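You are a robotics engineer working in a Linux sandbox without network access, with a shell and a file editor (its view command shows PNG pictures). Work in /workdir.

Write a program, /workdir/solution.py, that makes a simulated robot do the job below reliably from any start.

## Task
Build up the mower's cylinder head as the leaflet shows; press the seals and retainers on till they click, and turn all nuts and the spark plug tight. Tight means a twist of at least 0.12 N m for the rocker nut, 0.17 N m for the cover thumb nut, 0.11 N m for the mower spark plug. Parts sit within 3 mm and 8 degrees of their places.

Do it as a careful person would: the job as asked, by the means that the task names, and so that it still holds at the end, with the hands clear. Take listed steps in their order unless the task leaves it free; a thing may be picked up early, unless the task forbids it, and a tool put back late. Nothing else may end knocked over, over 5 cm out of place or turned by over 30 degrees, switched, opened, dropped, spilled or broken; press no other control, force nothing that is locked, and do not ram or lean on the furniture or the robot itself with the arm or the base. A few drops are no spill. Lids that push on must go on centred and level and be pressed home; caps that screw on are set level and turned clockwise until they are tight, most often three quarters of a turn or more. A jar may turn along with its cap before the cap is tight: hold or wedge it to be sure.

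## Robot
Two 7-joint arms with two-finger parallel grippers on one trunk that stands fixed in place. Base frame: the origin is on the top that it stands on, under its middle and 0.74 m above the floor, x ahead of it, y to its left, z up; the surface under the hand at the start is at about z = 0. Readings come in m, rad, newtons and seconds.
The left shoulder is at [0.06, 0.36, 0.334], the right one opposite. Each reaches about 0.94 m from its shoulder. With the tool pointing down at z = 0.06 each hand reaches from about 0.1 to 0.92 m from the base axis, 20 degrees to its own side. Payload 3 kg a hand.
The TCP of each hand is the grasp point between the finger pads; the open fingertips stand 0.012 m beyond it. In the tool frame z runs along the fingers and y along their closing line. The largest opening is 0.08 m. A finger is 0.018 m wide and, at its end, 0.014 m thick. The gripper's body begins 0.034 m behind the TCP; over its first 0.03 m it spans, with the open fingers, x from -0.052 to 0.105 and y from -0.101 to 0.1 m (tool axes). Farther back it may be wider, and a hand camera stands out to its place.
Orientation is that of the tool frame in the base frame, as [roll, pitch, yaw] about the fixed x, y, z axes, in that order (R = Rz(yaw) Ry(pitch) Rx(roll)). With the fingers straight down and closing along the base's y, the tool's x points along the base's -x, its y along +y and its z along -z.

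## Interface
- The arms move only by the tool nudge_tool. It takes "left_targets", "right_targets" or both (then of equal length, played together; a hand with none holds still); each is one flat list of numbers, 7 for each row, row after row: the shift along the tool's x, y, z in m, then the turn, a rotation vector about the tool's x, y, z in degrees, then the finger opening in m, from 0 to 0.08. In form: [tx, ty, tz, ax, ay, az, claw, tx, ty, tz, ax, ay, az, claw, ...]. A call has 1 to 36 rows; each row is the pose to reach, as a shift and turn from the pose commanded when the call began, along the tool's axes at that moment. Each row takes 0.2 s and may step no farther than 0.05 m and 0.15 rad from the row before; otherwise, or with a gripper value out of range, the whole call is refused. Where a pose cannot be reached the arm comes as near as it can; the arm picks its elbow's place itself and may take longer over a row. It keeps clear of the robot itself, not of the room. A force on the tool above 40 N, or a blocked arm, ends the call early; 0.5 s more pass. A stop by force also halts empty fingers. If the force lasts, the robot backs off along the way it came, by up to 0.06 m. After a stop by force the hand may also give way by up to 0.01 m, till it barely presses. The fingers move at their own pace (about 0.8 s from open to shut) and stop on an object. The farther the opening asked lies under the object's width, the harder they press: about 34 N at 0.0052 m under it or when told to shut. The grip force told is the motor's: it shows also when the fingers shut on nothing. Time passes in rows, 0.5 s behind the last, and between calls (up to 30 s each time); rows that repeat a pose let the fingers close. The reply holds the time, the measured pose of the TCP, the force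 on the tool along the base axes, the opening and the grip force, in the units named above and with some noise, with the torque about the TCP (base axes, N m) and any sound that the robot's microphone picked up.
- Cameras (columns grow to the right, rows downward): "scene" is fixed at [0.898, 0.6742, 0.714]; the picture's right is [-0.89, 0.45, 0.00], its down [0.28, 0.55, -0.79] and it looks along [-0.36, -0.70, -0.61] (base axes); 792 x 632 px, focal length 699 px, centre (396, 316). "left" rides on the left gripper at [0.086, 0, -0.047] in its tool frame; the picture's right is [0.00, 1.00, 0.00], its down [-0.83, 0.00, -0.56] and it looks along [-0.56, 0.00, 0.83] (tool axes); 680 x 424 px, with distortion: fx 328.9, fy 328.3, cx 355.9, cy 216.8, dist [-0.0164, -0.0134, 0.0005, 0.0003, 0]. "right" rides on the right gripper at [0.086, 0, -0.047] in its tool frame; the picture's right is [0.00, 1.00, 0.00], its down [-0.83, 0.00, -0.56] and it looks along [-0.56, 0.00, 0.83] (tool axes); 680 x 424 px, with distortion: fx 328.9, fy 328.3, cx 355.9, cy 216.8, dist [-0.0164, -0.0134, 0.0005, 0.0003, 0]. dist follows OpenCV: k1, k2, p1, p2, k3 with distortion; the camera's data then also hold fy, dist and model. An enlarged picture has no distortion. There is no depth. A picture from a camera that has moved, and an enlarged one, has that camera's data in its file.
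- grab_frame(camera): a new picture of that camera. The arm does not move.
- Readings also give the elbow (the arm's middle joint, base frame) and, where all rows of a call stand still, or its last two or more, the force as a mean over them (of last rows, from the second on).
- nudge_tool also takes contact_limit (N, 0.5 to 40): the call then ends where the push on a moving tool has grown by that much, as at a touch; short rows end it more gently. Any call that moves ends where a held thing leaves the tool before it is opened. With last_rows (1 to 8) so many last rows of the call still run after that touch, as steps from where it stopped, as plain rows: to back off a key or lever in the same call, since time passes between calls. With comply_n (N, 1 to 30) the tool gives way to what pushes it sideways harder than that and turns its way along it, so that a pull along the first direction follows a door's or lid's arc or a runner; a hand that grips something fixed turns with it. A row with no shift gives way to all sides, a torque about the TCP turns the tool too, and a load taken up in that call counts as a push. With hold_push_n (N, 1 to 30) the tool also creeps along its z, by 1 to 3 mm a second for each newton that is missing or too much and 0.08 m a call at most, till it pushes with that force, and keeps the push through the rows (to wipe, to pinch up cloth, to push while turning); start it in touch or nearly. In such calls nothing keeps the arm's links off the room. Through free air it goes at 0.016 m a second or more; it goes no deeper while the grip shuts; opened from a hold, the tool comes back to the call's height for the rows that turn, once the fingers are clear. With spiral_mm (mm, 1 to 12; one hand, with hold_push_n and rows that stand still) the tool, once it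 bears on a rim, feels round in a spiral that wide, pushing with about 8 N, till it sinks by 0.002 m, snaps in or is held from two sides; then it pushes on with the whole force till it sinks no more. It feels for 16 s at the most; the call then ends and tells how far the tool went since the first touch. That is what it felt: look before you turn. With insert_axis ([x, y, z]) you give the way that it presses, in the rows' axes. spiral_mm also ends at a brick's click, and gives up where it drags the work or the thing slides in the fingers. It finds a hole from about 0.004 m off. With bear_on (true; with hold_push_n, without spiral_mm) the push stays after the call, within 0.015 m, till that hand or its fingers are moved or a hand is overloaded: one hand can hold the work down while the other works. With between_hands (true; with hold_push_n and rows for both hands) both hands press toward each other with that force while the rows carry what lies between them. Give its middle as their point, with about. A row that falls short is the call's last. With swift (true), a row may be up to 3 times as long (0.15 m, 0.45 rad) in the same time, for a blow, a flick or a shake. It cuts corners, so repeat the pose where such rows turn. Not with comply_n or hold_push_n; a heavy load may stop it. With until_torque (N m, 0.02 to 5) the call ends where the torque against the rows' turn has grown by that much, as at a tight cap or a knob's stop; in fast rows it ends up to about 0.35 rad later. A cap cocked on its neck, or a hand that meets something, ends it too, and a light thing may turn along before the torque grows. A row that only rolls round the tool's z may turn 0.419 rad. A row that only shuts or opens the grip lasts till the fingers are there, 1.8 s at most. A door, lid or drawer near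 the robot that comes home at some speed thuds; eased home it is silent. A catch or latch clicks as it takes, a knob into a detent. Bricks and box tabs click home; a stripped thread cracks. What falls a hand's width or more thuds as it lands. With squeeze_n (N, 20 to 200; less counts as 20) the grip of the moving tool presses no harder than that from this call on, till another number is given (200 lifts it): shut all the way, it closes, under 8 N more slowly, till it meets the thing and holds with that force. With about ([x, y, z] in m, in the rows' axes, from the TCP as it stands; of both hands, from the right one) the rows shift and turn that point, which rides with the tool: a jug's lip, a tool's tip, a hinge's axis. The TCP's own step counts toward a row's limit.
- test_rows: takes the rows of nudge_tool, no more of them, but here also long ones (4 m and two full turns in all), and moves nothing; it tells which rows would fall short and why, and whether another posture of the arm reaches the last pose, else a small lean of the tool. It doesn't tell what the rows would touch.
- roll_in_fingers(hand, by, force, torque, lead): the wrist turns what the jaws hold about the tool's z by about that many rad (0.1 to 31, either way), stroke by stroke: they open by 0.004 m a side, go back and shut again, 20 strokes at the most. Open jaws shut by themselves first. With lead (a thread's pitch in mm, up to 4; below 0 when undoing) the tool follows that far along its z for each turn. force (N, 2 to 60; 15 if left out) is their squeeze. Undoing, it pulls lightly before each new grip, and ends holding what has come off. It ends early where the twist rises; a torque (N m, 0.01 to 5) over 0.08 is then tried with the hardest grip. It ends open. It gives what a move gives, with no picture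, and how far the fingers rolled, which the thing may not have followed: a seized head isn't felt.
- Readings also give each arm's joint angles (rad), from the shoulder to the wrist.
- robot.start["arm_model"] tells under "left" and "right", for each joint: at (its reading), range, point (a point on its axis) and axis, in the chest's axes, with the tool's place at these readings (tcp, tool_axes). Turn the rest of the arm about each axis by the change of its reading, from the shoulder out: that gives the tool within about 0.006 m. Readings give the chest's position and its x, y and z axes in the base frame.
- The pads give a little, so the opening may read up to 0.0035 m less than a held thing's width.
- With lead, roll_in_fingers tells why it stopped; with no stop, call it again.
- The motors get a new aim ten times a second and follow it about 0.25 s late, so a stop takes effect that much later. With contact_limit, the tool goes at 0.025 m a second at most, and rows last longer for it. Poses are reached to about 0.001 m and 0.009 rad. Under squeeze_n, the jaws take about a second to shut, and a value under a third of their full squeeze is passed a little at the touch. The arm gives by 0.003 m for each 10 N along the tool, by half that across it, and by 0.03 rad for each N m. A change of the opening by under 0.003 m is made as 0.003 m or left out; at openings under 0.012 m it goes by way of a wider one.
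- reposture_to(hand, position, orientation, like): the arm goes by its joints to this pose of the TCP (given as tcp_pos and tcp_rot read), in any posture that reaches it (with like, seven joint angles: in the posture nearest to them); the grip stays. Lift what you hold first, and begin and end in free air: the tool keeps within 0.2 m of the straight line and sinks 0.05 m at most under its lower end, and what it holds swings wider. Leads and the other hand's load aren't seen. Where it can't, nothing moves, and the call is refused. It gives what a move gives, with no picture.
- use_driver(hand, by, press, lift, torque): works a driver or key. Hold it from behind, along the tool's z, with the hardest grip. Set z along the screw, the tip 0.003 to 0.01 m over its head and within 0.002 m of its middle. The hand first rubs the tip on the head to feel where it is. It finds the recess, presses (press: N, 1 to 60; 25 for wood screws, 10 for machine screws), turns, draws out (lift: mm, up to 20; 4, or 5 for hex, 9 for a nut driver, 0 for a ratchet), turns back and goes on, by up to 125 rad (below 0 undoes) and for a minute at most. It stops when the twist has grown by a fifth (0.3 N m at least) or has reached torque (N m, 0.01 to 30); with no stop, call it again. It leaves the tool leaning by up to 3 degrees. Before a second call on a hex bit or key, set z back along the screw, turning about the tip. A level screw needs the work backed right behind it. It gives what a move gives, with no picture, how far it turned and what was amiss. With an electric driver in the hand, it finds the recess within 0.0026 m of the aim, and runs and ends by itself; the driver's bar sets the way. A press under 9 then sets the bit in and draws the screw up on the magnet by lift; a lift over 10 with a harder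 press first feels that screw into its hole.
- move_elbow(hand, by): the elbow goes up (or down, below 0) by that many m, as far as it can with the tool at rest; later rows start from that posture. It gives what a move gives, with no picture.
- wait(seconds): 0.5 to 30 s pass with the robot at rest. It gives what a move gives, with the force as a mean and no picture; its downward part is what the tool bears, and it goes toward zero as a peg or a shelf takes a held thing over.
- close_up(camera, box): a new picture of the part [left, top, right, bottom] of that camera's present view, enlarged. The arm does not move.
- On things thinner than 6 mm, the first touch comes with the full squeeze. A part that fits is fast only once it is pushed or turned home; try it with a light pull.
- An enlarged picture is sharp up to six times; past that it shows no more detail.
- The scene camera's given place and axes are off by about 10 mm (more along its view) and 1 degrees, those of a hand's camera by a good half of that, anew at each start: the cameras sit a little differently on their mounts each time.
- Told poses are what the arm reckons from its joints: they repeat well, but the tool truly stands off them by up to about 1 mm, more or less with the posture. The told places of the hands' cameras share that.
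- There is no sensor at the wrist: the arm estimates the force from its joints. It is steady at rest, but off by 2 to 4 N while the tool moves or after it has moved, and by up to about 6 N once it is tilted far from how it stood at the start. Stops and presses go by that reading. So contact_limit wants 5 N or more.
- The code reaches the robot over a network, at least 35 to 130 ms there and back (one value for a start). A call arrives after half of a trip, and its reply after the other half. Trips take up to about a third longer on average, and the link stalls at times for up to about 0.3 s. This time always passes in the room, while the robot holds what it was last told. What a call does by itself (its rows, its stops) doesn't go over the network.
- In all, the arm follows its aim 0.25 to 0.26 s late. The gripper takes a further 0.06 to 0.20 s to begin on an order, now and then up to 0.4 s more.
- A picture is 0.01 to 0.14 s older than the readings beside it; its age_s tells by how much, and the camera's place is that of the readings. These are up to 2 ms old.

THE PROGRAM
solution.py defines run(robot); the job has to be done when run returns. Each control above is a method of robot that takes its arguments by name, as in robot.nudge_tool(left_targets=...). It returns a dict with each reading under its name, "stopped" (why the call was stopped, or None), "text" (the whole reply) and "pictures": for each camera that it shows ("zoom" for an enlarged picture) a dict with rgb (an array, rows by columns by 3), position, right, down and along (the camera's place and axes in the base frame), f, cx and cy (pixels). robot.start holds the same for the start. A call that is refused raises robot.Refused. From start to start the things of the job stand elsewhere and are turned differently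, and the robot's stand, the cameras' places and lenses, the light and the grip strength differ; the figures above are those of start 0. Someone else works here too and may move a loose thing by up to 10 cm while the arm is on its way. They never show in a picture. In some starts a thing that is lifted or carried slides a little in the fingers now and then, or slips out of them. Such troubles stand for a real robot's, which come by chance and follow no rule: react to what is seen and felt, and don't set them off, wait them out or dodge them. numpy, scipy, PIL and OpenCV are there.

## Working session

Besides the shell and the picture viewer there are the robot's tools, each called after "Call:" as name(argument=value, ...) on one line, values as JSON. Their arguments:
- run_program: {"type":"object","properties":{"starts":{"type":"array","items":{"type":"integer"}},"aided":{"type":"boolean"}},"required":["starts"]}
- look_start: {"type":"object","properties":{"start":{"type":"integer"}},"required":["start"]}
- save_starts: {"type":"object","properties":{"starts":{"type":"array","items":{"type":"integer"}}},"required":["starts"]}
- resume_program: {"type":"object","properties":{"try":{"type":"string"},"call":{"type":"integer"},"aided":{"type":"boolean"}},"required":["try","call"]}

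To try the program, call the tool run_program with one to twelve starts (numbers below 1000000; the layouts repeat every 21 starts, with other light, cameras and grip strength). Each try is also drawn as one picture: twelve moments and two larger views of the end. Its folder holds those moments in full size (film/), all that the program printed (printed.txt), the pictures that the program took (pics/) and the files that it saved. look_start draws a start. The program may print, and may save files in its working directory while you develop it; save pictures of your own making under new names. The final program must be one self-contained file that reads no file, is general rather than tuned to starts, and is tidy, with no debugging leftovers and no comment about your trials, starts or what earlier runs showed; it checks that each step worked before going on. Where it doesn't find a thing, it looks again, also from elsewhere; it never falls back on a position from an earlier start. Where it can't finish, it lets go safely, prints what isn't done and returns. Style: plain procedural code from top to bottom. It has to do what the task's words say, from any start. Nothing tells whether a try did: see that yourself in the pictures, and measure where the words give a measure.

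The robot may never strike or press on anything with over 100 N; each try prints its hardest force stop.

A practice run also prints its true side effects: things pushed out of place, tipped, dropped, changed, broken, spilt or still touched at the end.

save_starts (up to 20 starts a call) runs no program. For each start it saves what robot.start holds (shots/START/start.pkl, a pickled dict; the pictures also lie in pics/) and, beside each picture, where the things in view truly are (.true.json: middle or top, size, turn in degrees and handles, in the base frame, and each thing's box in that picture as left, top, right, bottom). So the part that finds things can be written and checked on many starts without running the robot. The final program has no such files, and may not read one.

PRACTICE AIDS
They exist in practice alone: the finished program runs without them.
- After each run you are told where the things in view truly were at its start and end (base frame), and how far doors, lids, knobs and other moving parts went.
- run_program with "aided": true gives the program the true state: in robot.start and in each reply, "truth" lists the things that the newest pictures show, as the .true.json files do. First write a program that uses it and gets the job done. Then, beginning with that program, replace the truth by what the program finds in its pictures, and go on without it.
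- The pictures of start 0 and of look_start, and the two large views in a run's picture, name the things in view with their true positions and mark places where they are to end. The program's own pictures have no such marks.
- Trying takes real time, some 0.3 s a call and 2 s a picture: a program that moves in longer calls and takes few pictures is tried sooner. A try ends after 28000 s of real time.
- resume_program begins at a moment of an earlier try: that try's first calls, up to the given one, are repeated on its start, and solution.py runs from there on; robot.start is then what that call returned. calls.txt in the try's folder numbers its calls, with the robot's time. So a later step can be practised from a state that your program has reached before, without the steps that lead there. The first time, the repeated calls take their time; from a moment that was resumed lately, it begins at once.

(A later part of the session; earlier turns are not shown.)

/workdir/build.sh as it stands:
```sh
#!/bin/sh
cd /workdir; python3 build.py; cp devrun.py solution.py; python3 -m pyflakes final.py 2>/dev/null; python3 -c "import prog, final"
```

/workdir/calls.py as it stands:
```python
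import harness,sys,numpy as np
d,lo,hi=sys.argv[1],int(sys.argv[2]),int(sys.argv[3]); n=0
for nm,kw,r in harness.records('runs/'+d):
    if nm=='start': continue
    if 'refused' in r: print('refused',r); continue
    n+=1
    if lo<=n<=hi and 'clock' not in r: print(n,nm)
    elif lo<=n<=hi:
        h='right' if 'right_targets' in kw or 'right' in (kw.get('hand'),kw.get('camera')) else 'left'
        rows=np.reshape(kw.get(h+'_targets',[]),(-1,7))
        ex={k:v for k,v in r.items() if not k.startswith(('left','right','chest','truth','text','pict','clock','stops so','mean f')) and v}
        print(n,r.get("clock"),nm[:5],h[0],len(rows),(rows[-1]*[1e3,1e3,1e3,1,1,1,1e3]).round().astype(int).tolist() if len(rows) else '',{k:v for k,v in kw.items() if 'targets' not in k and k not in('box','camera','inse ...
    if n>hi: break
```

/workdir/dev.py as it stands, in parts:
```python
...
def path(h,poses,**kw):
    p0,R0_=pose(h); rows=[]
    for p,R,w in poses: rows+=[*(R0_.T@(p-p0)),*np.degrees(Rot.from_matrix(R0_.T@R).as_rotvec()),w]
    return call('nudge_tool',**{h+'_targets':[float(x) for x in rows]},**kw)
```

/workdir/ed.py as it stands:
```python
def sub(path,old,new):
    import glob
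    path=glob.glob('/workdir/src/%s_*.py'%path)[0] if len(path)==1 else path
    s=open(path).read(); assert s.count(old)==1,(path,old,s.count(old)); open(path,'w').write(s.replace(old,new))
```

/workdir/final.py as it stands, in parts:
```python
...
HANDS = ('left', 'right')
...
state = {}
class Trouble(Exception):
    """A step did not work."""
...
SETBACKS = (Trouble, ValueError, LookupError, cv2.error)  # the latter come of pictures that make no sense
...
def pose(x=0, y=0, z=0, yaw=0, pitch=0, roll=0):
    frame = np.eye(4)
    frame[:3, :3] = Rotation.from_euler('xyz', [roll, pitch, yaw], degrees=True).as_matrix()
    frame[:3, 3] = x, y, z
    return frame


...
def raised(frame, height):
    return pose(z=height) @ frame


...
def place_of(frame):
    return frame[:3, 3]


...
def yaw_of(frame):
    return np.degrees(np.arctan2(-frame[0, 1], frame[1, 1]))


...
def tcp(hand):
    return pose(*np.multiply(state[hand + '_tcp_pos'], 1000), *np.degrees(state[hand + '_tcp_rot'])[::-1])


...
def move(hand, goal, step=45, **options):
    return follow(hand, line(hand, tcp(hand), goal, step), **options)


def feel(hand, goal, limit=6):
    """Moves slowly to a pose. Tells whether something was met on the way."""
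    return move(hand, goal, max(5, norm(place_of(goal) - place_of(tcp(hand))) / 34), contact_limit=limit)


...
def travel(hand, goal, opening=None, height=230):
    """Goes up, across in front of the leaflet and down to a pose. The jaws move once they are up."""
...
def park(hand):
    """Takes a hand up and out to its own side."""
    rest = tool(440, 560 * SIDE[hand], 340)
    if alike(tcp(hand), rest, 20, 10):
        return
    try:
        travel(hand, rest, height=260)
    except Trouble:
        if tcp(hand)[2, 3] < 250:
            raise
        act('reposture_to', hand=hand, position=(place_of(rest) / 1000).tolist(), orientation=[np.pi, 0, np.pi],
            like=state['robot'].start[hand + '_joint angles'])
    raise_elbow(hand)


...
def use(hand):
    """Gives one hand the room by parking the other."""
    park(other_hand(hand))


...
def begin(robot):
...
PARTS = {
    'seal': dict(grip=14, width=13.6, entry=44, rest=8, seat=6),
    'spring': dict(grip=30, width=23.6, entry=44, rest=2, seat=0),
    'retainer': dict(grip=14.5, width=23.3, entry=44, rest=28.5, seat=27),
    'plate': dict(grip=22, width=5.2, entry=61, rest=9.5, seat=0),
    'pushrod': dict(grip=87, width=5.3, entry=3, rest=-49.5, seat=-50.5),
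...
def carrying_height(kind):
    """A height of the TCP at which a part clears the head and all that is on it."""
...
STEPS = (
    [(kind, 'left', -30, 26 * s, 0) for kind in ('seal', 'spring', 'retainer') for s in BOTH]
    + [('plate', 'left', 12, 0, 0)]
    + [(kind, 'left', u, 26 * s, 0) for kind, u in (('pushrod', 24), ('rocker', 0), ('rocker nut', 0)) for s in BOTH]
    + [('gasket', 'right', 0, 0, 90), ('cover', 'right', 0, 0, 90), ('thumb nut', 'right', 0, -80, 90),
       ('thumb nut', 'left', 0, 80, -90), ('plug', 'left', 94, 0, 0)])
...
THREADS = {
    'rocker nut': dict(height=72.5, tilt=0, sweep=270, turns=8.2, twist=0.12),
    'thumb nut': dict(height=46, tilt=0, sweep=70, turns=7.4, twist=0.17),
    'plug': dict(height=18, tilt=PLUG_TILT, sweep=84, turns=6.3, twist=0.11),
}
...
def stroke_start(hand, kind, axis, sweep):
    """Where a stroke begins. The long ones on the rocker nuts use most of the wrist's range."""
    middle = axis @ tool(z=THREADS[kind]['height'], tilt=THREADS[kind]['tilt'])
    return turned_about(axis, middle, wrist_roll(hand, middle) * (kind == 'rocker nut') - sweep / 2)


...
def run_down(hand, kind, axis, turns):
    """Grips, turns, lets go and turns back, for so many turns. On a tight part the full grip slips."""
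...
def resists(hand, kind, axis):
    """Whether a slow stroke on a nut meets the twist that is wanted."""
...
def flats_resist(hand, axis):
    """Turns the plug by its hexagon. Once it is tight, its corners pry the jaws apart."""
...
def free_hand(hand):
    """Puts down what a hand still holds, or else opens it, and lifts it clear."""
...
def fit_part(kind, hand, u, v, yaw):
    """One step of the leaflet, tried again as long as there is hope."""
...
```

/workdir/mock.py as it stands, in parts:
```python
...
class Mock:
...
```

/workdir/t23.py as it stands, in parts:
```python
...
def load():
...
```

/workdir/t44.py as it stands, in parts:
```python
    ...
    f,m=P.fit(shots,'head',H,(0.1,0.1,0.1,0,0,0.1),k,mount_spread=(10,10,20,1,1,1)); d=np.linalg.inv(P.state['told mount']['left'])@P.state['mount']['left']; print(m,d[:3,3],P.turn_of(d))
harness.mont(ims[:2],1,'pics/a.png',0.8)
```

```bash
cd /workdir; cp -r src src_v8; python3 - <<'EOF'
from ed import sub
sub('g','''def screw(hand, kind, axis):
''','''def draw_tight(hand, kind, axis):
    """Works on a nut that is down until it has twice met the twist that is wanted."""
    for _ in range(2):
        if not any(resists(hand, kind, axis) for _ in range(8)):
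            raise Trouble('the %s does not come tight' % kind)
        run_down(hand, kind, axis, 0.5)


def screw(hand, kind, axis):
''')
sub('g','''    if kind == 'plug':
        if not any(flats_resist(hand, axis) for _ in range(8)):
            raise Trouble('the plug does not come tight')
        return
    for _ in range(2):
        if not any(resists(hand, kind, axis) for _ in range(8)):
            raise Trouble('the %s does not come tight' % kind)
        run_down(hand, kind, axis, 0.5)
''','''    if kind != 'plug':
        draw_tight(hand, kind, axis)
    elif not any(flats_resist(hand, axis) for _ in range(8)):
        raise Trouble('the plug does not come tight')
''')
sub('g','''def run(robot):
''','''def tighten_again(kind, hand, u, v, yaw):
    """Goes back to a nut of the cover. One that holds the cover alone can slacken."""
    axis = state['head'][hand] @ pose(u, v, 0, yaw)
    start = stroke_start(hand, kind, axis, THREADS[kind]['sweep'])
    for _ in range(3):
        try:
            use(hand)
            travel(hand, raised(start, 55), PARTS[kind]['width'] + 8, carrying_height(kind))
            feel(hand, start, 10)
            draw_tight(hand, kind, axis)
            move(hand, raised(tcp(hand), 55))
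            return
        except SETBACKS as trouble:
            print('Setback in tightening the %s again: %s.' % (kind, trouble))
            for either in HANDS:
                free_hand(either)
    print('Not done: the second tightening of a %s.' % kind)


def run(robot):
''')
sub('g','''            fit_part(*step)
''','''            fit_part(*step)
            if step == COVER_NUTS[-1]:
                for nut in COVER_NUTS:
                    tighten_again(*nut)
''')
sub('g','''
PRESSED = {''','''
COVER_NUTS = [step for step in STEPS if step[0] == 'thumb nut']
PRESSED = {''')
EOF
./build.sh; cp final.py solution.py; diff final_040.py solution.py; awk 'length>120' solution.py | wc -l; python3 -c "import solution"; grep -n -A8 "^def carrying_height\|^def gripping\|^def fetch" solution.py; grep -n "'thumb nut': dict(grip" solution.py; head -50 mock.py; python3 calls.py 039_start1025 1 2000 | grep -n -B1 -A12 "until_torque': 0.17" | sed -n '14,48p' | cut -c1-200
```

```text
1635a1636
> COVER_NUTS = [step for step in STEPS if step[0] == 'thumb nut']
1785a1787,1794
> def draw_tight(hand, kind, axis):
>     """Works on a nut that is down until it has twice met the twist that is wanted."""
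>     for _ in range(2):
>         if not any(resists(hand, kind, axis) for _ in range(8)):
>             raise Trouble('the %s does not come tight' % kind)
>         run_down(hand, kind, axis, 0.5)
> 
> 
1791,1798c1800,1803
<     if kind == 'plug':
<         if not any(flats_resist(hand, axis) for _ in range(8)):
<             raise Trouble('the plug does not come tight')
<         return
<     for _ in range(2):
<         if not any(resists(hand, kind, axis) for _ in range(8)):
<             raise Trouble('the %s does not come tight' % kind)
<         run_down(hand, kind, axis, 0.5)
---
>     if kind != 'plug':
>         draw_tight(hand, kind, axis)
>     elif not any(flats_resist(hand, axis) for _ in range(8)):
>         raise Trouble('the plug does not come tight')
1947a1953,1971
> def tighten_again(kind, hand, u, v, yaw):
>     """Goes back to a nut of the cover. One that holds the cover alone can slacken."""
>     axis = state['head'][hand] @ pose(u, v, 0, yaw)
>     start = stroke_start(hand, kind, axis, THREADS[kind]['sweep'])
>     for _ in range(3):
>         try:
>             use(hand)
>             travel(hand, raised(start, 55), PARTS[kind]['width'] + 8, carrying_height(kind))
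>             feel(hand, start, 10)
>             draw_tight(hand, kind, axis)
>             move(hand, raised(tcp(hand), 55))
>             return
>         except SETBACKS as trouble:
>             print('Setback in tightening the %s again: %s.' % (kind, trouble))
>             for either in HANDS:
>                 free_hand(either)
>     print('Not done: the second tightening of a %s.' % kind)
> 
> 
1956a1981,1983
>             if step == COVER_NUTS[-1]:
>                 for nut in COVER_NUTS:
>                     tighten_again(*nut)
0
1355:def carrying_height(kind):
1356-    """A height of the TCP at which a part clears the head and all that is on it."""
1357-    covered = any(fitted == 'cover' for fitted, _ in state['fitted'])
1358-    load, hang = state['load'], PARTS[kind]['grip']
1359-    if load:
1360-        hang = max(hang, -(apply(load['held'], SKINS[load['kind']]) @ tcp(load['hand'])[2, :3]).min())
1361-    return DECK + (101 if covered else 69) + hang + 18
1362-
1363-
1364:def gripping(hand, kind):
1365-    return state['opening'][hand] == 0 and abs(width(hand) - (state['load'] or PARTS[kind])['width']) < 2.6
1366-
1367-
1368-def check_grip(hand, kind):
1369-    if not gripping(hand, kind):
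1370-        raise Trouble('the %s is not in the hand' % kind)
1371-
1372-
--
1597:def fetch(hand, kind):
1598-    """Finds a part of a kind and takes it upright."""
1599-    if state['lost']:
1600-        find_lost()
1601-    shifts = [0, -130, 130]
1602-    for _ in range(14):
1603-        known = [thing for thing in state['things'] if thing['kind'] == kind]
1604-        if not known and not shifts:
1605-            break
1187:    'thumb nut': dict(grip=32, width=21.5, entry=17, rest=15, seat=8),
"""dry run without vision: kinematic mock, truth layouts"""
import harness,pickle,json,glob,sys,numpy as np,time,traceback
from numpy.linalg import inv,norm
from scipy.spatial.transform import Rotation as Rot
def layout(P,s):
    T={}
    for f in glob.glob(f'shots/{s}/pics/*.true.json'):
        for t in json.load(open(f))['things']: T[(t['name'],*t['centre'][:2])]=t
    return list(T.values())
class Mock:
    class Refused(Exception): pass
    def __init__(s,P,start): s.P=P; s.start=start; s.n=0; s.clock=0; s.T={h:P.pose(*np.multiply(start[h+'_tcp_pos'],1000),*np.degrees(start[h+'_tcp_rot'])[::-1]) for h in P.HANDS}; s.w={h:80 for h in P.HANDS}; s.kind=None; s.low=[]
    def truth(s,*a): return ''
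    spin=truth
    def reply(s,**k):
        r=dict(stopped=None,heard='snap' if s.kind in('seal','retainer') and round(s.asked*1000) in (9,12) else None); r.update(k)
        for h in s.T: r.update({h+'_tcp_pos':s.T[h][:3,3]/1000,h+'_tcp_rot':Rot.from_matrix(s.T[h][:3,:3]).as_euler('xyz'),h+'_gripper_width':s.w[h]/1000,h+'_ft_force':[0,0,0],h+'_moment':[0,0,.2*(s.asked==0)],h+'_grasp_force':0})
        return r
    asked=1
    def wait(s,seconds): s.clock+=seconds; return s.reply()
    def nudge_tool(s,**k):
        P=s.P; s.n+=1; stop=None
        for h in P.HANDS:
            if h+'_targets' not in k: continue
            R=np.reshape(k[h+'_targets'],(-1,7)); assert len(R)<=36,len(R); T0=s.T[h]; last=np.eye(4); s.clock+=.6+.2*len(R)
            for r in R:
                M=P.small([*r[:3]*1000,*r[3:6]]); d=inv(last)@M; a=P.turn_of(d); last=M
                assert norm(d[:3,3])<=50 and norm(a)<=(24.006 if norm(a[:2])<1e-6 else 8.59),(d[:3,3],a); assert 0<=r[6]<=.08
                s.T[h]=T0@M; s.asked=r[6]; s.w[h]=r[6]*1000 or P.PARTS[s.kind]['width']
                if abs(P.wrist_roll(h,s.T[h]))>166: s.low.append(('roll',s.kind,round(P.wrist_roll(h,s.T[h]))))
                if P.stretch(h,s.T[h])>703 or P.stretch(h,s.T[h])<222: s.low.append(('stretch',s.kind,round(P.stretch(h,s.T[h]))))
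                if h in P.state['head'] and s.T[h][2,3]<300:
                    O=[o for o in P.obstacles(h) if not(o['kind']==s.kind and norm(o['pose'][:2,3]-s.T[h][:2,3])<70) and o['kind']!='board']
                    g=P.clearance(P.apply(s.T[h],np.vstack([P.skin(P.fingers(s.w[h]),8),P.PALM[::3]])),O) if s.check else 9
                    if s.check and P.clearance(P.wrist_points(h,s.T[h]),O)<3: s.low.append(('WRIST',s.kind,tuple((s.T[h][:3,3]/10).round()*10)))
                    if g<.5: s.low.append(('hit',s.kind,tuple((s.T[h][:3,3]/10).round()*10)))
            if 'until_torque' in k: stop='torque'
            if len(R)==3 and abs(np.linalg.norm(R[0][:3])-.004)<1e-6: s.T[h]=T0
            if s.kind=='plug' and s.T[h][2,3]<82 and s.asked==0 and s.T[h][0,3]>500: s.w[h]=20.5+s.n%3
        return s.reply(stopped=stop)
def go(s,verbose=False,check=False):
    P=harness.load(); S=P.state; start=pickle.load(open(f'shots/{s}/start.pkl','rb')); m=Mock(P,start); m.check=check; ev=[]
    P.note=lambda *a: (print(m.n,round(m.clock),*[harness.fmt(x) for x in a]) if verbose else None, ev.append(a) if a[0] in('make room','put down','TROUBLE') else 0, setattr(m,'kind',a[1]) if a[0] in('make room','plan') else 0); P.seen=lambda *a:0
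    K={v:k for k,v in harness.NAMES.items()}; L=layout(P,s)
    def survey():
        g=[t for t in L if t['name']=='cork gasket'][0]; hy=HEADY[s]
        for h in P.HANDS: S['head'][h]=P.pose(415,hy,85)
        S['fixed'].append(dict(kind='leaflet',pose=P.pose(290,-50,0,0,63)))
        for t in L:
            k=K.get(t['name']); c=np.array(t['centre'])*1000
486-486 910.1 nudge r 9 [1, 0, 0, 0, 0, -60, 30]  -> [414.7, -141.2, 130.7] [-180, 0, -60] F [-2.2, 1.8, -1.8] w 29.3  
487-487 911.0 nudge r 1 [0, 0, 0, 0, 0, 0, 0]  -> [414.9, -140.4, 132.4] [-180, 1, -60] F [-0.2, 5.1, 0.2] w 21.4  
488:488 913.2 nudge r 6 [0, 0, 0, 0, 0, 60, 0] {'until_torque': 0.17} -> [414.8, -140.6, 131.6] [-180, 0, -120] F [-6.6, -0.9, 12.3] w 21.4  
489-489 915.5 nudge r 1 [0, 0, 0, 0, 0, 0, 30]  -> [415.0, -140.5, 132.1] [180, 1, -120] F [-0.5, 2.6, -1.1] w 29.3  
490-490 917.9 nudge r 9 [0, 0, 1, 0, 0, -61, 30]  -> [415.4, -141.1, 129.9] [180, 0, -60] F [-1.0, 0.9, -0.9] w 29.3  
491-491 918.9 nudge r 2 [0, 0, -1, 0, 0, 0, 30]  -> [415.3, -141.4, 131.1] [-180, 0, -60] F [-0.7, 1.1, -0.9] w 29.3  
492-492 919.9 nudge r 1 [0, 0, 0, 0, 0, 0, 0]  -> [415.4, -141.1, 131.5] [180, 0, -60] F [-6.4, -4.4, 17.7] w 21.1  
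493:493 920.8 nudge r 6 [0, 0, 0, 0, 0, 60, 0] {'until_torque': 0.17} -> [415.2, -140.7, 132.4] [180, 0, -62] F [-4.4, -1.2, 2.6] w 21.2  {'stopped': 'stopped in row 2 (right hand): the torque grew by
494-494 922.2 nudge r 1 [0, 0, 0, 0, 0, 0, 30]  -> [415.0, -140.1, 133.0] [180, 0, -62] F [-0.4, 2.5, -2.3] w 29.2  
495-495 923.2 nudge r 2 [1, 0, 2, 0, 0, -7, 30]  -> [415.7, -141.3, 129.5] [-180, 0, -56] F [-1.2, 2.2, -1.2] w 29.2  
496-496 924.2 nudge r 2 [-1, 0, -1, 0, 0, -1, 30]  -> [415.3, -141.2, 131.1] [180, 0, -55] F [-1.5, 1.6, -0.7] w 29.2  
497-497 926.8 nudge r 8 [0, 0, 0, 0, 0, 0, 30]  -> [415.3, -140.2, 131.0] [180, 0, -54] F [-0.9, 2.1, -1.3] w 29.5  
498-498 927.8 nudge r 2 [0, 0, 0, 0, 0, 0, 30]  -> [414.8, -141.2, 131.0] [180, 0, -55] F [-1.5, 2.6, -1.0] w 29.5  
499-499 930.3 nudge r 8 [0, 0, 0, 0, 0, 0, 30]  -> [415.0, -141.4, 131.0] [180, 0, -55] F [-1.2, 1.4, -0.5] w 29.5  
500-500 933.1 nudge r 8 [0, 0, 0, 0, 0, 0, 30]  -> [414.8, -141.5, 130.6] [180, 0, -55] F [-0.3, 2.1, -1.5] w 29.5  
501-501 934.1 nudge r 2 [0, 0, -55, 0, 0, 0, 30]  -> [414.6, -141.4, 186.0] [180, 0, -55] F [0.0, 3.2, -0.5] w 29.5  
502-502 close_up
503-503 938.7 nudge r 19 [358, 218, -154, 0, 0, 125, 30]  -> [439.4, -560.4, 340.8] [-180, 0, 180] F [-0.7, 2.7, -0.5] w 29.5  
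504-504 942.3 nudge l 15 [-128, -593, 101, 0, 28, 0, 80]  -> [566.4, -34.0, 239.4] [180, -28, -180] F [-0.5, -0.3, 3.7] w 79.9  
505-505 grab_frame
--
546-546 1077.5 nudge l 1 [0, 0, 0, 0, 0, 0, 0]  -> [414.9, 19.5, 131.4] [180, 0, 120] F [-0.5, 0.0, 2.6] w 20.7  
547:547 1078.5 nudge l 6 [0, 0, 0, 0, 0, 60, 0] {'until_torque': 0.17} -> [415.1, 19.6, 131.4] [180, 0, 115] F [-1.4, -1.1, 1.9] w 21.2  {'stopped': 'stopped in row 2 (left hand): the torque grew by t
548-548 1079.4 nudge l 1 [0, 0, 0, 0, 0, 0, 30]  -> [415.1, 19.6, 131.3] [180, 0, 115] F [-0.8, -0.6, 1.9] w 29.2  
549-549 1080.6 nudge l 3 [0, 0, 0, 0, 0, -10, 30]  -> [415.0, 19.4, 131.2] [180, 0, 125] F [-0.1, 0.4, 2.0] w 29.2  
550-550 1083.6 nudge l 8 [0, 0, 0, 0, 0, 0, 30]  -> [415.1, 19.6, 131.5] [-180, 0, 126] F [0.6, 0.8, 2.0] w 29.3  
551-551 1084.6 nudge l 2 [0, 0, 0, 0, 0, 1, 30]  -> [414.4, 18.5, 131.4] [-180, 0, 124] F [1.1, 0.9, 2.1] w 29.3  
552-552 1085.5 nudge l 2 [0, 1, 0, 0, 0, -1, 30]  -> [415.3, 20.1, 131.8] [180, 0, 125] F [0.1, -0.5, 2.6] w 29.3  
553-553 1088.1 nudge l 8 [0, 0, 0, 0, 0, 0, 30]  -> [415.0, 19.8, 131.7] [-180, 0, 126] F [0.8, 0.3, 2.3] w 29.5  
554-554 1089.1 nudge l 2 [0, 0, 0, 0, 0, 1, 30]  -> [415.1, 19.7, 131.7] [180, 0, 125] F [0.2, 0.7, 2.1] w 29.5  
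555-555 1090.1 nudge l 2 [0, 0, 0, 0, 0, -1, 30]  -> [414.6, 18.7, 131.7] [-180, 0, 125] F [0.6, 0.9, 2.2] w 29.5  
556-556 1092.7 nudge l 8 [0, 0, 0, 0, 0, 0, 30]  -> [414.7, 18.7, 131.9] [-180, 0, 126] F [0.0, 1.2, 2.0] w 29.7  
557-557 1093.7 nudge l 2 [0, 0, 0, 0, 0, 6, 30]  -> [415.2, 19.2, 130.9] [-180, 0, 119] F [0.5, 0.4, 2.1] w 29.7  
558-558 1094.7 nudge l 2 [0, 0, -1, 0, 0, -1, 30]  -> [415.2, 19.4, 131.0] [-180, 0, 120] F [0.4, -0.6, 1.4] w 29.7  
559-559 1095.7 nudge l 1 [0, 0, 0, 0, 0, 0, 0]  -> [415.3, 19.2, 131.7] [-180, 0, 120] F [-0.6, -1.4, 1.9] w 20.9  
```

```bash
cd /workdir; python3 - <<'EOF'
from ed import sub
sub('g','''            feel(hand, start, 10)
''','''            feel(hand, start, 10)
            run_down(hand, kind, axis, 1)
''')
EOF
./build.sh; cp final.py solution.py; sed -n 50,90p mock.py | cut -c1-220; sed -n 1540,1625p solution.py; python3 - <<'EOF'
import glob,json,os,cv2,numpy as np
fs=sorted([f for f in glob.glob('runs/041_start74/pics/*.png')],key=lambda f:int(os.path.basename(f).split('_')[0]))
ims=[]
for f in fs[-75:]:
    j=json.load(open(f[:-4]+'.json')); d=np.array([.505,-.098,.018])-j['position']; z=d@j['along']
    u,v=j['cx']+j['f']*(d@j['right'])/z,j['cy']+j['f']*(d@j['down'])/z
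    im=cv2.imread(f)
    if z>0 and 20<u<im.shape[1]-20 and 20<v<im.shape[0]-20:
        r=int(j['f']*.06/z); c=cv2.getRectSubPix(im,(2*r,2*r),(u,v)); c=cv2.resize(c,(240,240)); c=np.clip(255*(c/255.)**.7,0,255).astype(np.uint8)
        cv2.putText(c,os.path.basename(f)[:9],(3,16),0,.55,(0,255,255),2); ims.append(c)
ims=ims[:24]; ims+=[np.zeros((240,240,3),np.uint8)]*(-len(ims)%6)
cv2.imwrite('pics/a.png',np.vstack([np.hstack(ims[i:i+6]) for i in range(0,len(ims),6)]))
EOF
```

```text
            k=K.get(t['name']); c=np.array(t['centre'])*1000
            if k in P.LOOKS:
                f=P.pose(c[0],c[1],P.LOOKS[k][1],t['yaw']-(0 if k=='rocker' else 90)); th=dict(kind=k,pose=f,sure=.9); S['things']+=[th]+P.belongings(th)
        R=sorted([np.array(t['centre'])*1000 for t in L if t['name']=='pushrod'],key=lambda c:c[1]); d=(R[1]-R[0])/norm(R[1]-R[0]); c=R[0]+49.5*d
        th=dict(kind='rack',pose=P.pose(c[0],c[1],0,np.degrees(np.arctan2(-d[0],d[1]))),sure=.9); S['things']+=[th]+P.belongings(th)
        S['things'].append(dict(kind='thumb nut',pose=P.pose(600,hy-110,0),sure=.9))
    P.survey=survey; P.scan=lambda s:0; P.picture=lambda h,p=None:dict(tool=P.tcp(h),hand=h); P.fit=lambda shots,kind,g,*a,**k:(g,.9); P.in_view=lambda *a:True; P.painted=lambda *a:1; P.raise_elbow=lambda h:0
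    P.look_again=lambda h,t:(t.update(shot=0,spread=0),t)[1]
    if 'w' in sys.argv[1]: P.WRIST=P.WRIST[:1]*0
    m.grab_frame=lambda camera:m.reply()
    t=time.process_time(); P.run(m); print(s,'calls',m.n,'clock',round(m.clock),'cpu',round(time.process_time()-t),[' '.join(harness.fmt(x) for x in e[1:3]) for e in ev],[(a,b,*np.ravel(c).astype(int).tolist()) for a,b,c
HEADY={}
for s in range(20):
    L=layout(None,s); HEADY[s]=140 if s==15 else 40 if s in (1,2,3,5,7) else -60
if __name__=='__main__':
    for s in sys.argv[2:]:
        try: go(int(s),'v' in sys.argv[1],'c' in sys.argv[1])
        except Exception: print(s,traceback.format_exc()[-200:])

def release(margin):
    load, state['load'] = state['load'], None
    jaws(load['hand'], min(80, load['width'] + margin))


def movers(thing, hand):
    """The parts that it helps to move if a hand can't take a thing well, the best first."""
    near = [other for other in state['things']
            if other is not thing and other['kind'] in PARTS and distance(other, thing) < 260]
    near.sort(key=lambda other: distance(other, thing))
    yield from (other for other in near if plan_grip(hand, thing, apart=[other]))
    yield thing
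    yield from (other for other in near if plan_grip(hand, thing, True, [other]))


def make_room(thing, next_hand):
    """Moves a part to where a hand can take it well, or else a part that is in its way."""
    for mover in (mover for mover in movers(thing, next_hand) if 'socket' not in mover):
        for hand in sorted(HANDS, key=lambda hand: -SIDE[hand] * mover['pose'][1, 3]):
            if plan_grip(hand, mover, True):
                goal = (next_hand, None) if mover is thing else (hand, thing)
                mover = look_at(hand, mover)
                plan = mover and plan_grip(hand, mover, True, leeway=1.3)
                if plan:
                    take(hand, mover, *plan)
                    put_down(*goal)
                return
    raise Trouble('there is no way to get hold of the %s' % thing['kind'])


def find_lost():
    """Looks for a lost part in its socket, where it was seen last, and then all over the table."""
    (kind, spot), state['lost'] = state['lost'], None
    home, hand = state['homes'].get(kind), hand_at(spot)
    if home:
        state['sockets'].add(home['socket'])
        if look_at(hand_at(place_of(home['pose'])), home):
            return
        state['things'] = [thing for thing in state['things'] if thing.get('socket') != home['socket']]
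        state['sockets'].discard(home['socket'])
    if kind in LARGE and look_again(hand, dict(kind=kind, pose=pose(*spot))):
        return
    use(hand)
    look_down(hand, *spot[:2], 440)
    if not search_for(kind, [picture(hand)], state['things']):
        search_for(kind, overview(hand) + overview(other_hand(hand)), state['things'])


def look_everywhere(hand, kind, shift):
    """Looks all over the table for a kind of part, standing or not."""
    shots = overview(other_hand(hand), shift) + overview(hand, shift)
    scan(shots)
    if not any(thing['kind'] == kind for thing in state['things']):
        search_for(kind, shots, [thing for thing in state['things'] if thing['kind'] not in ROUND or shift == 0])


def fetch(hand, kind):
    """Finds a part of a kind and takes it upright."""
    if state['lost']:
        find_lost()
    shifts = [0, -130, 130]
    for _ in range(14):
        known = [thing for thing in state['things'] if thing['kind'] == kind]
        if not known and not shifts:
            break
        if not known:
            look_everywhere(hand, kind, shifts.pop(0))
            continue
        known.sort(key=lambda thing: (not thing.get('stray'), plan_grip(hand, thing) is None,
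                                      -SIDE[hand] * thing['pose'][1, 3]))
        thing = look_at(hand, known[0]) if within_reach(hand, known[0]) else known[0]
        if thing is None:
            continue
        plan = within_reach(hand, thing) and 'shot' in thing and plan_grip(hand, thing)
        if not plan:
            make_room(thing, hand)
            continue
        take(hand, thing, *plan)
        if not toppled(thing):
            return
        put_down(hand)
    state['sockets'] |= {socket for socket in SOCKETS if socket[0] == kind}
    raise Missing('no %s is to be found' % kind)
```

View /workdir/pics/a.png

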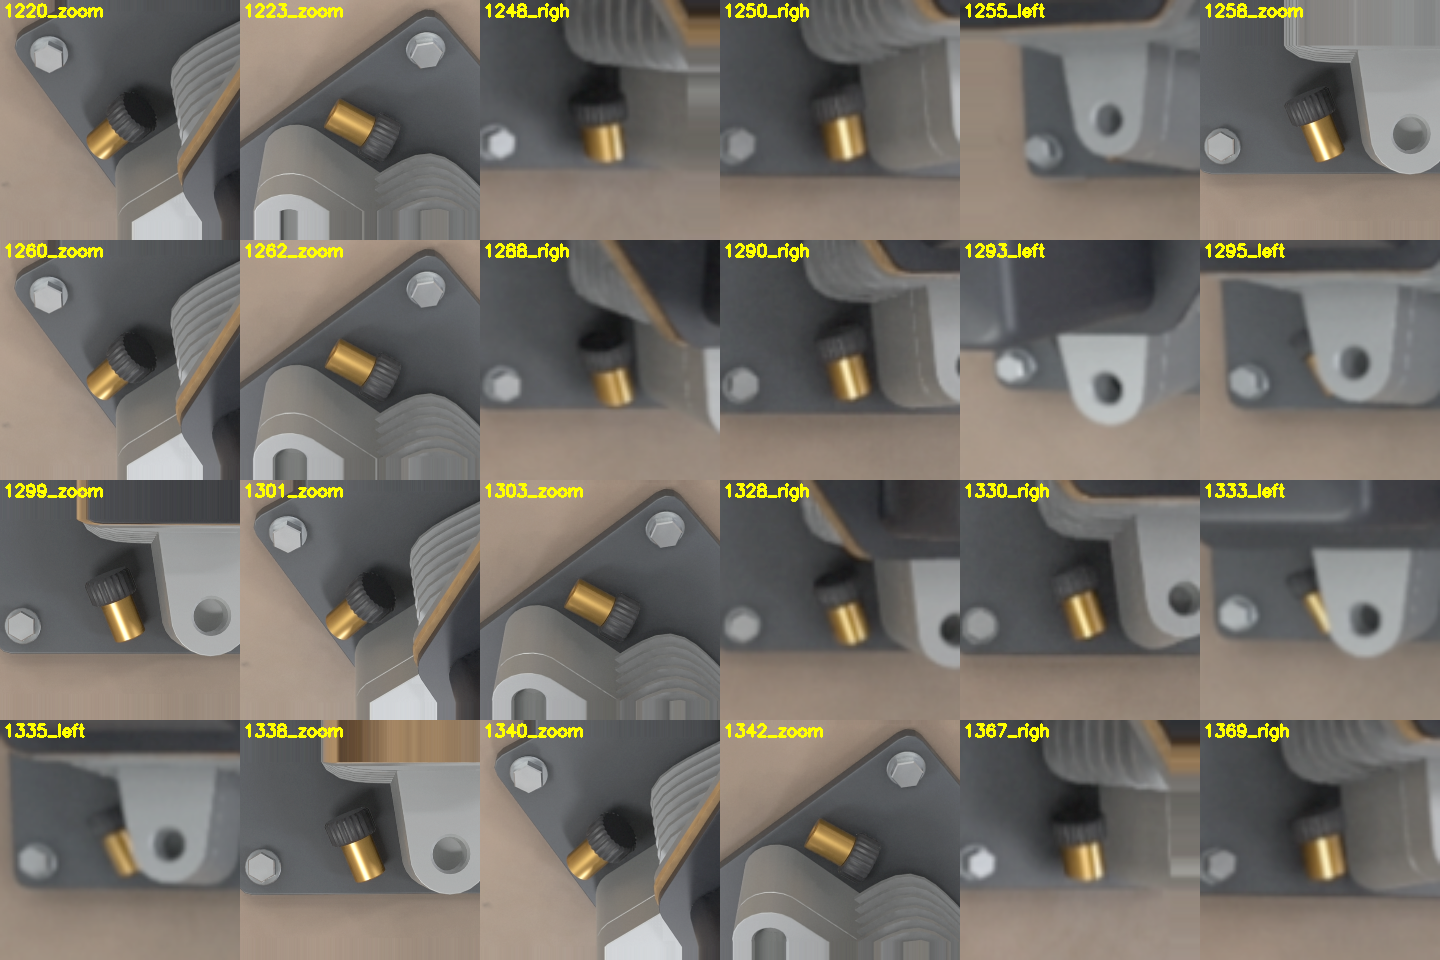

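```bash
cd /workdir; cat > dry.py <<'EOF'
import harness,pickle,numpy as np,mock,solution as P
for hy in (-60,40,140):
    start=pickle.load(open('shots/0/start.pkl','rb')); m=mock.Mock(P,start); m.check=False; m.kind='thumb nut'
    P.begin(m); S=P.state; P.raise_elbow=lambda h:0
    for h in P.HANDS: S['head'][h]=P.pose(415,hy,85)
    S['fixed'].append(dict(kind='leaflet',pose=P.pose(290,-50,0,0,63)))
    S['fitted']=[(k,P.pose(u,v,P.PARTS[k]['seat'])) for k,h,u,v,y in P.STEPS[:-1]]
    S.update(clicked=False,offered=False)
    P.park('right')
    k,h,u,v,y=P.COVER_NUTS[-1]; P.travel(h,P.raised(P.stroke_start(h,k,S['head'][h]@P.pose(u,v,0,y),70),55),29.5,260)
    m.check=True; m.low=[]; n,c=m.n,m.clock
    for nut in P.COVER_NUTS:
        P.tighten_again(*nut); print(hy,nut,[(P.place_of(P.tcp(h)).round().tolist(),round(P.yaw_of(P.tcp(h)))) for h in P.HANDS])
    print('calls',m.n-n,'s',round(m.clock-c),set(map(str,m.low)))
EOF
timeout 100 python3 dry.py; cmp final.py solution.py; grep -n -i -E "truth|open\(|pickle" solution.py
```

```text
-60 ('thumb nut', 'right', 0, -80, 90) [([440.0, 560.0, 340.0], 0), ([415.0, -140.0, 186.0], 125)]
-60 ('thumb nut', 'left', 0, 80, -90) [([415.0, 20.0, 186.0], -55), ([440.0, -560.0, 340.0], 0)]
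calls 52 s 105 set()
40 ('thumb nut', 'right', 0, -80, 90) [([440.0, 560.0, 340.0], 0), ([415.0, -40.0, 186.0], 125)]
40 ('thumb nut', 'left', 0, 80, -90) [([415.0, 120.0, 186.0], -55), ([440.0, -560.0, 340.0], 0)]
calls 52 s 104 set()
140 ('thumb nut', 'right', 0, -80, 90) [([440.0, 560.0, 340.0], 0), ([415.0, 60.0, 186.0], 125)]
140 ('thumb nut', 'left', 0, 80, -90) [([415.0, 220.0, 186.0], -55), ([440.0, -560.0, 340.0], 0)]
calls 52 s 103 set()
```

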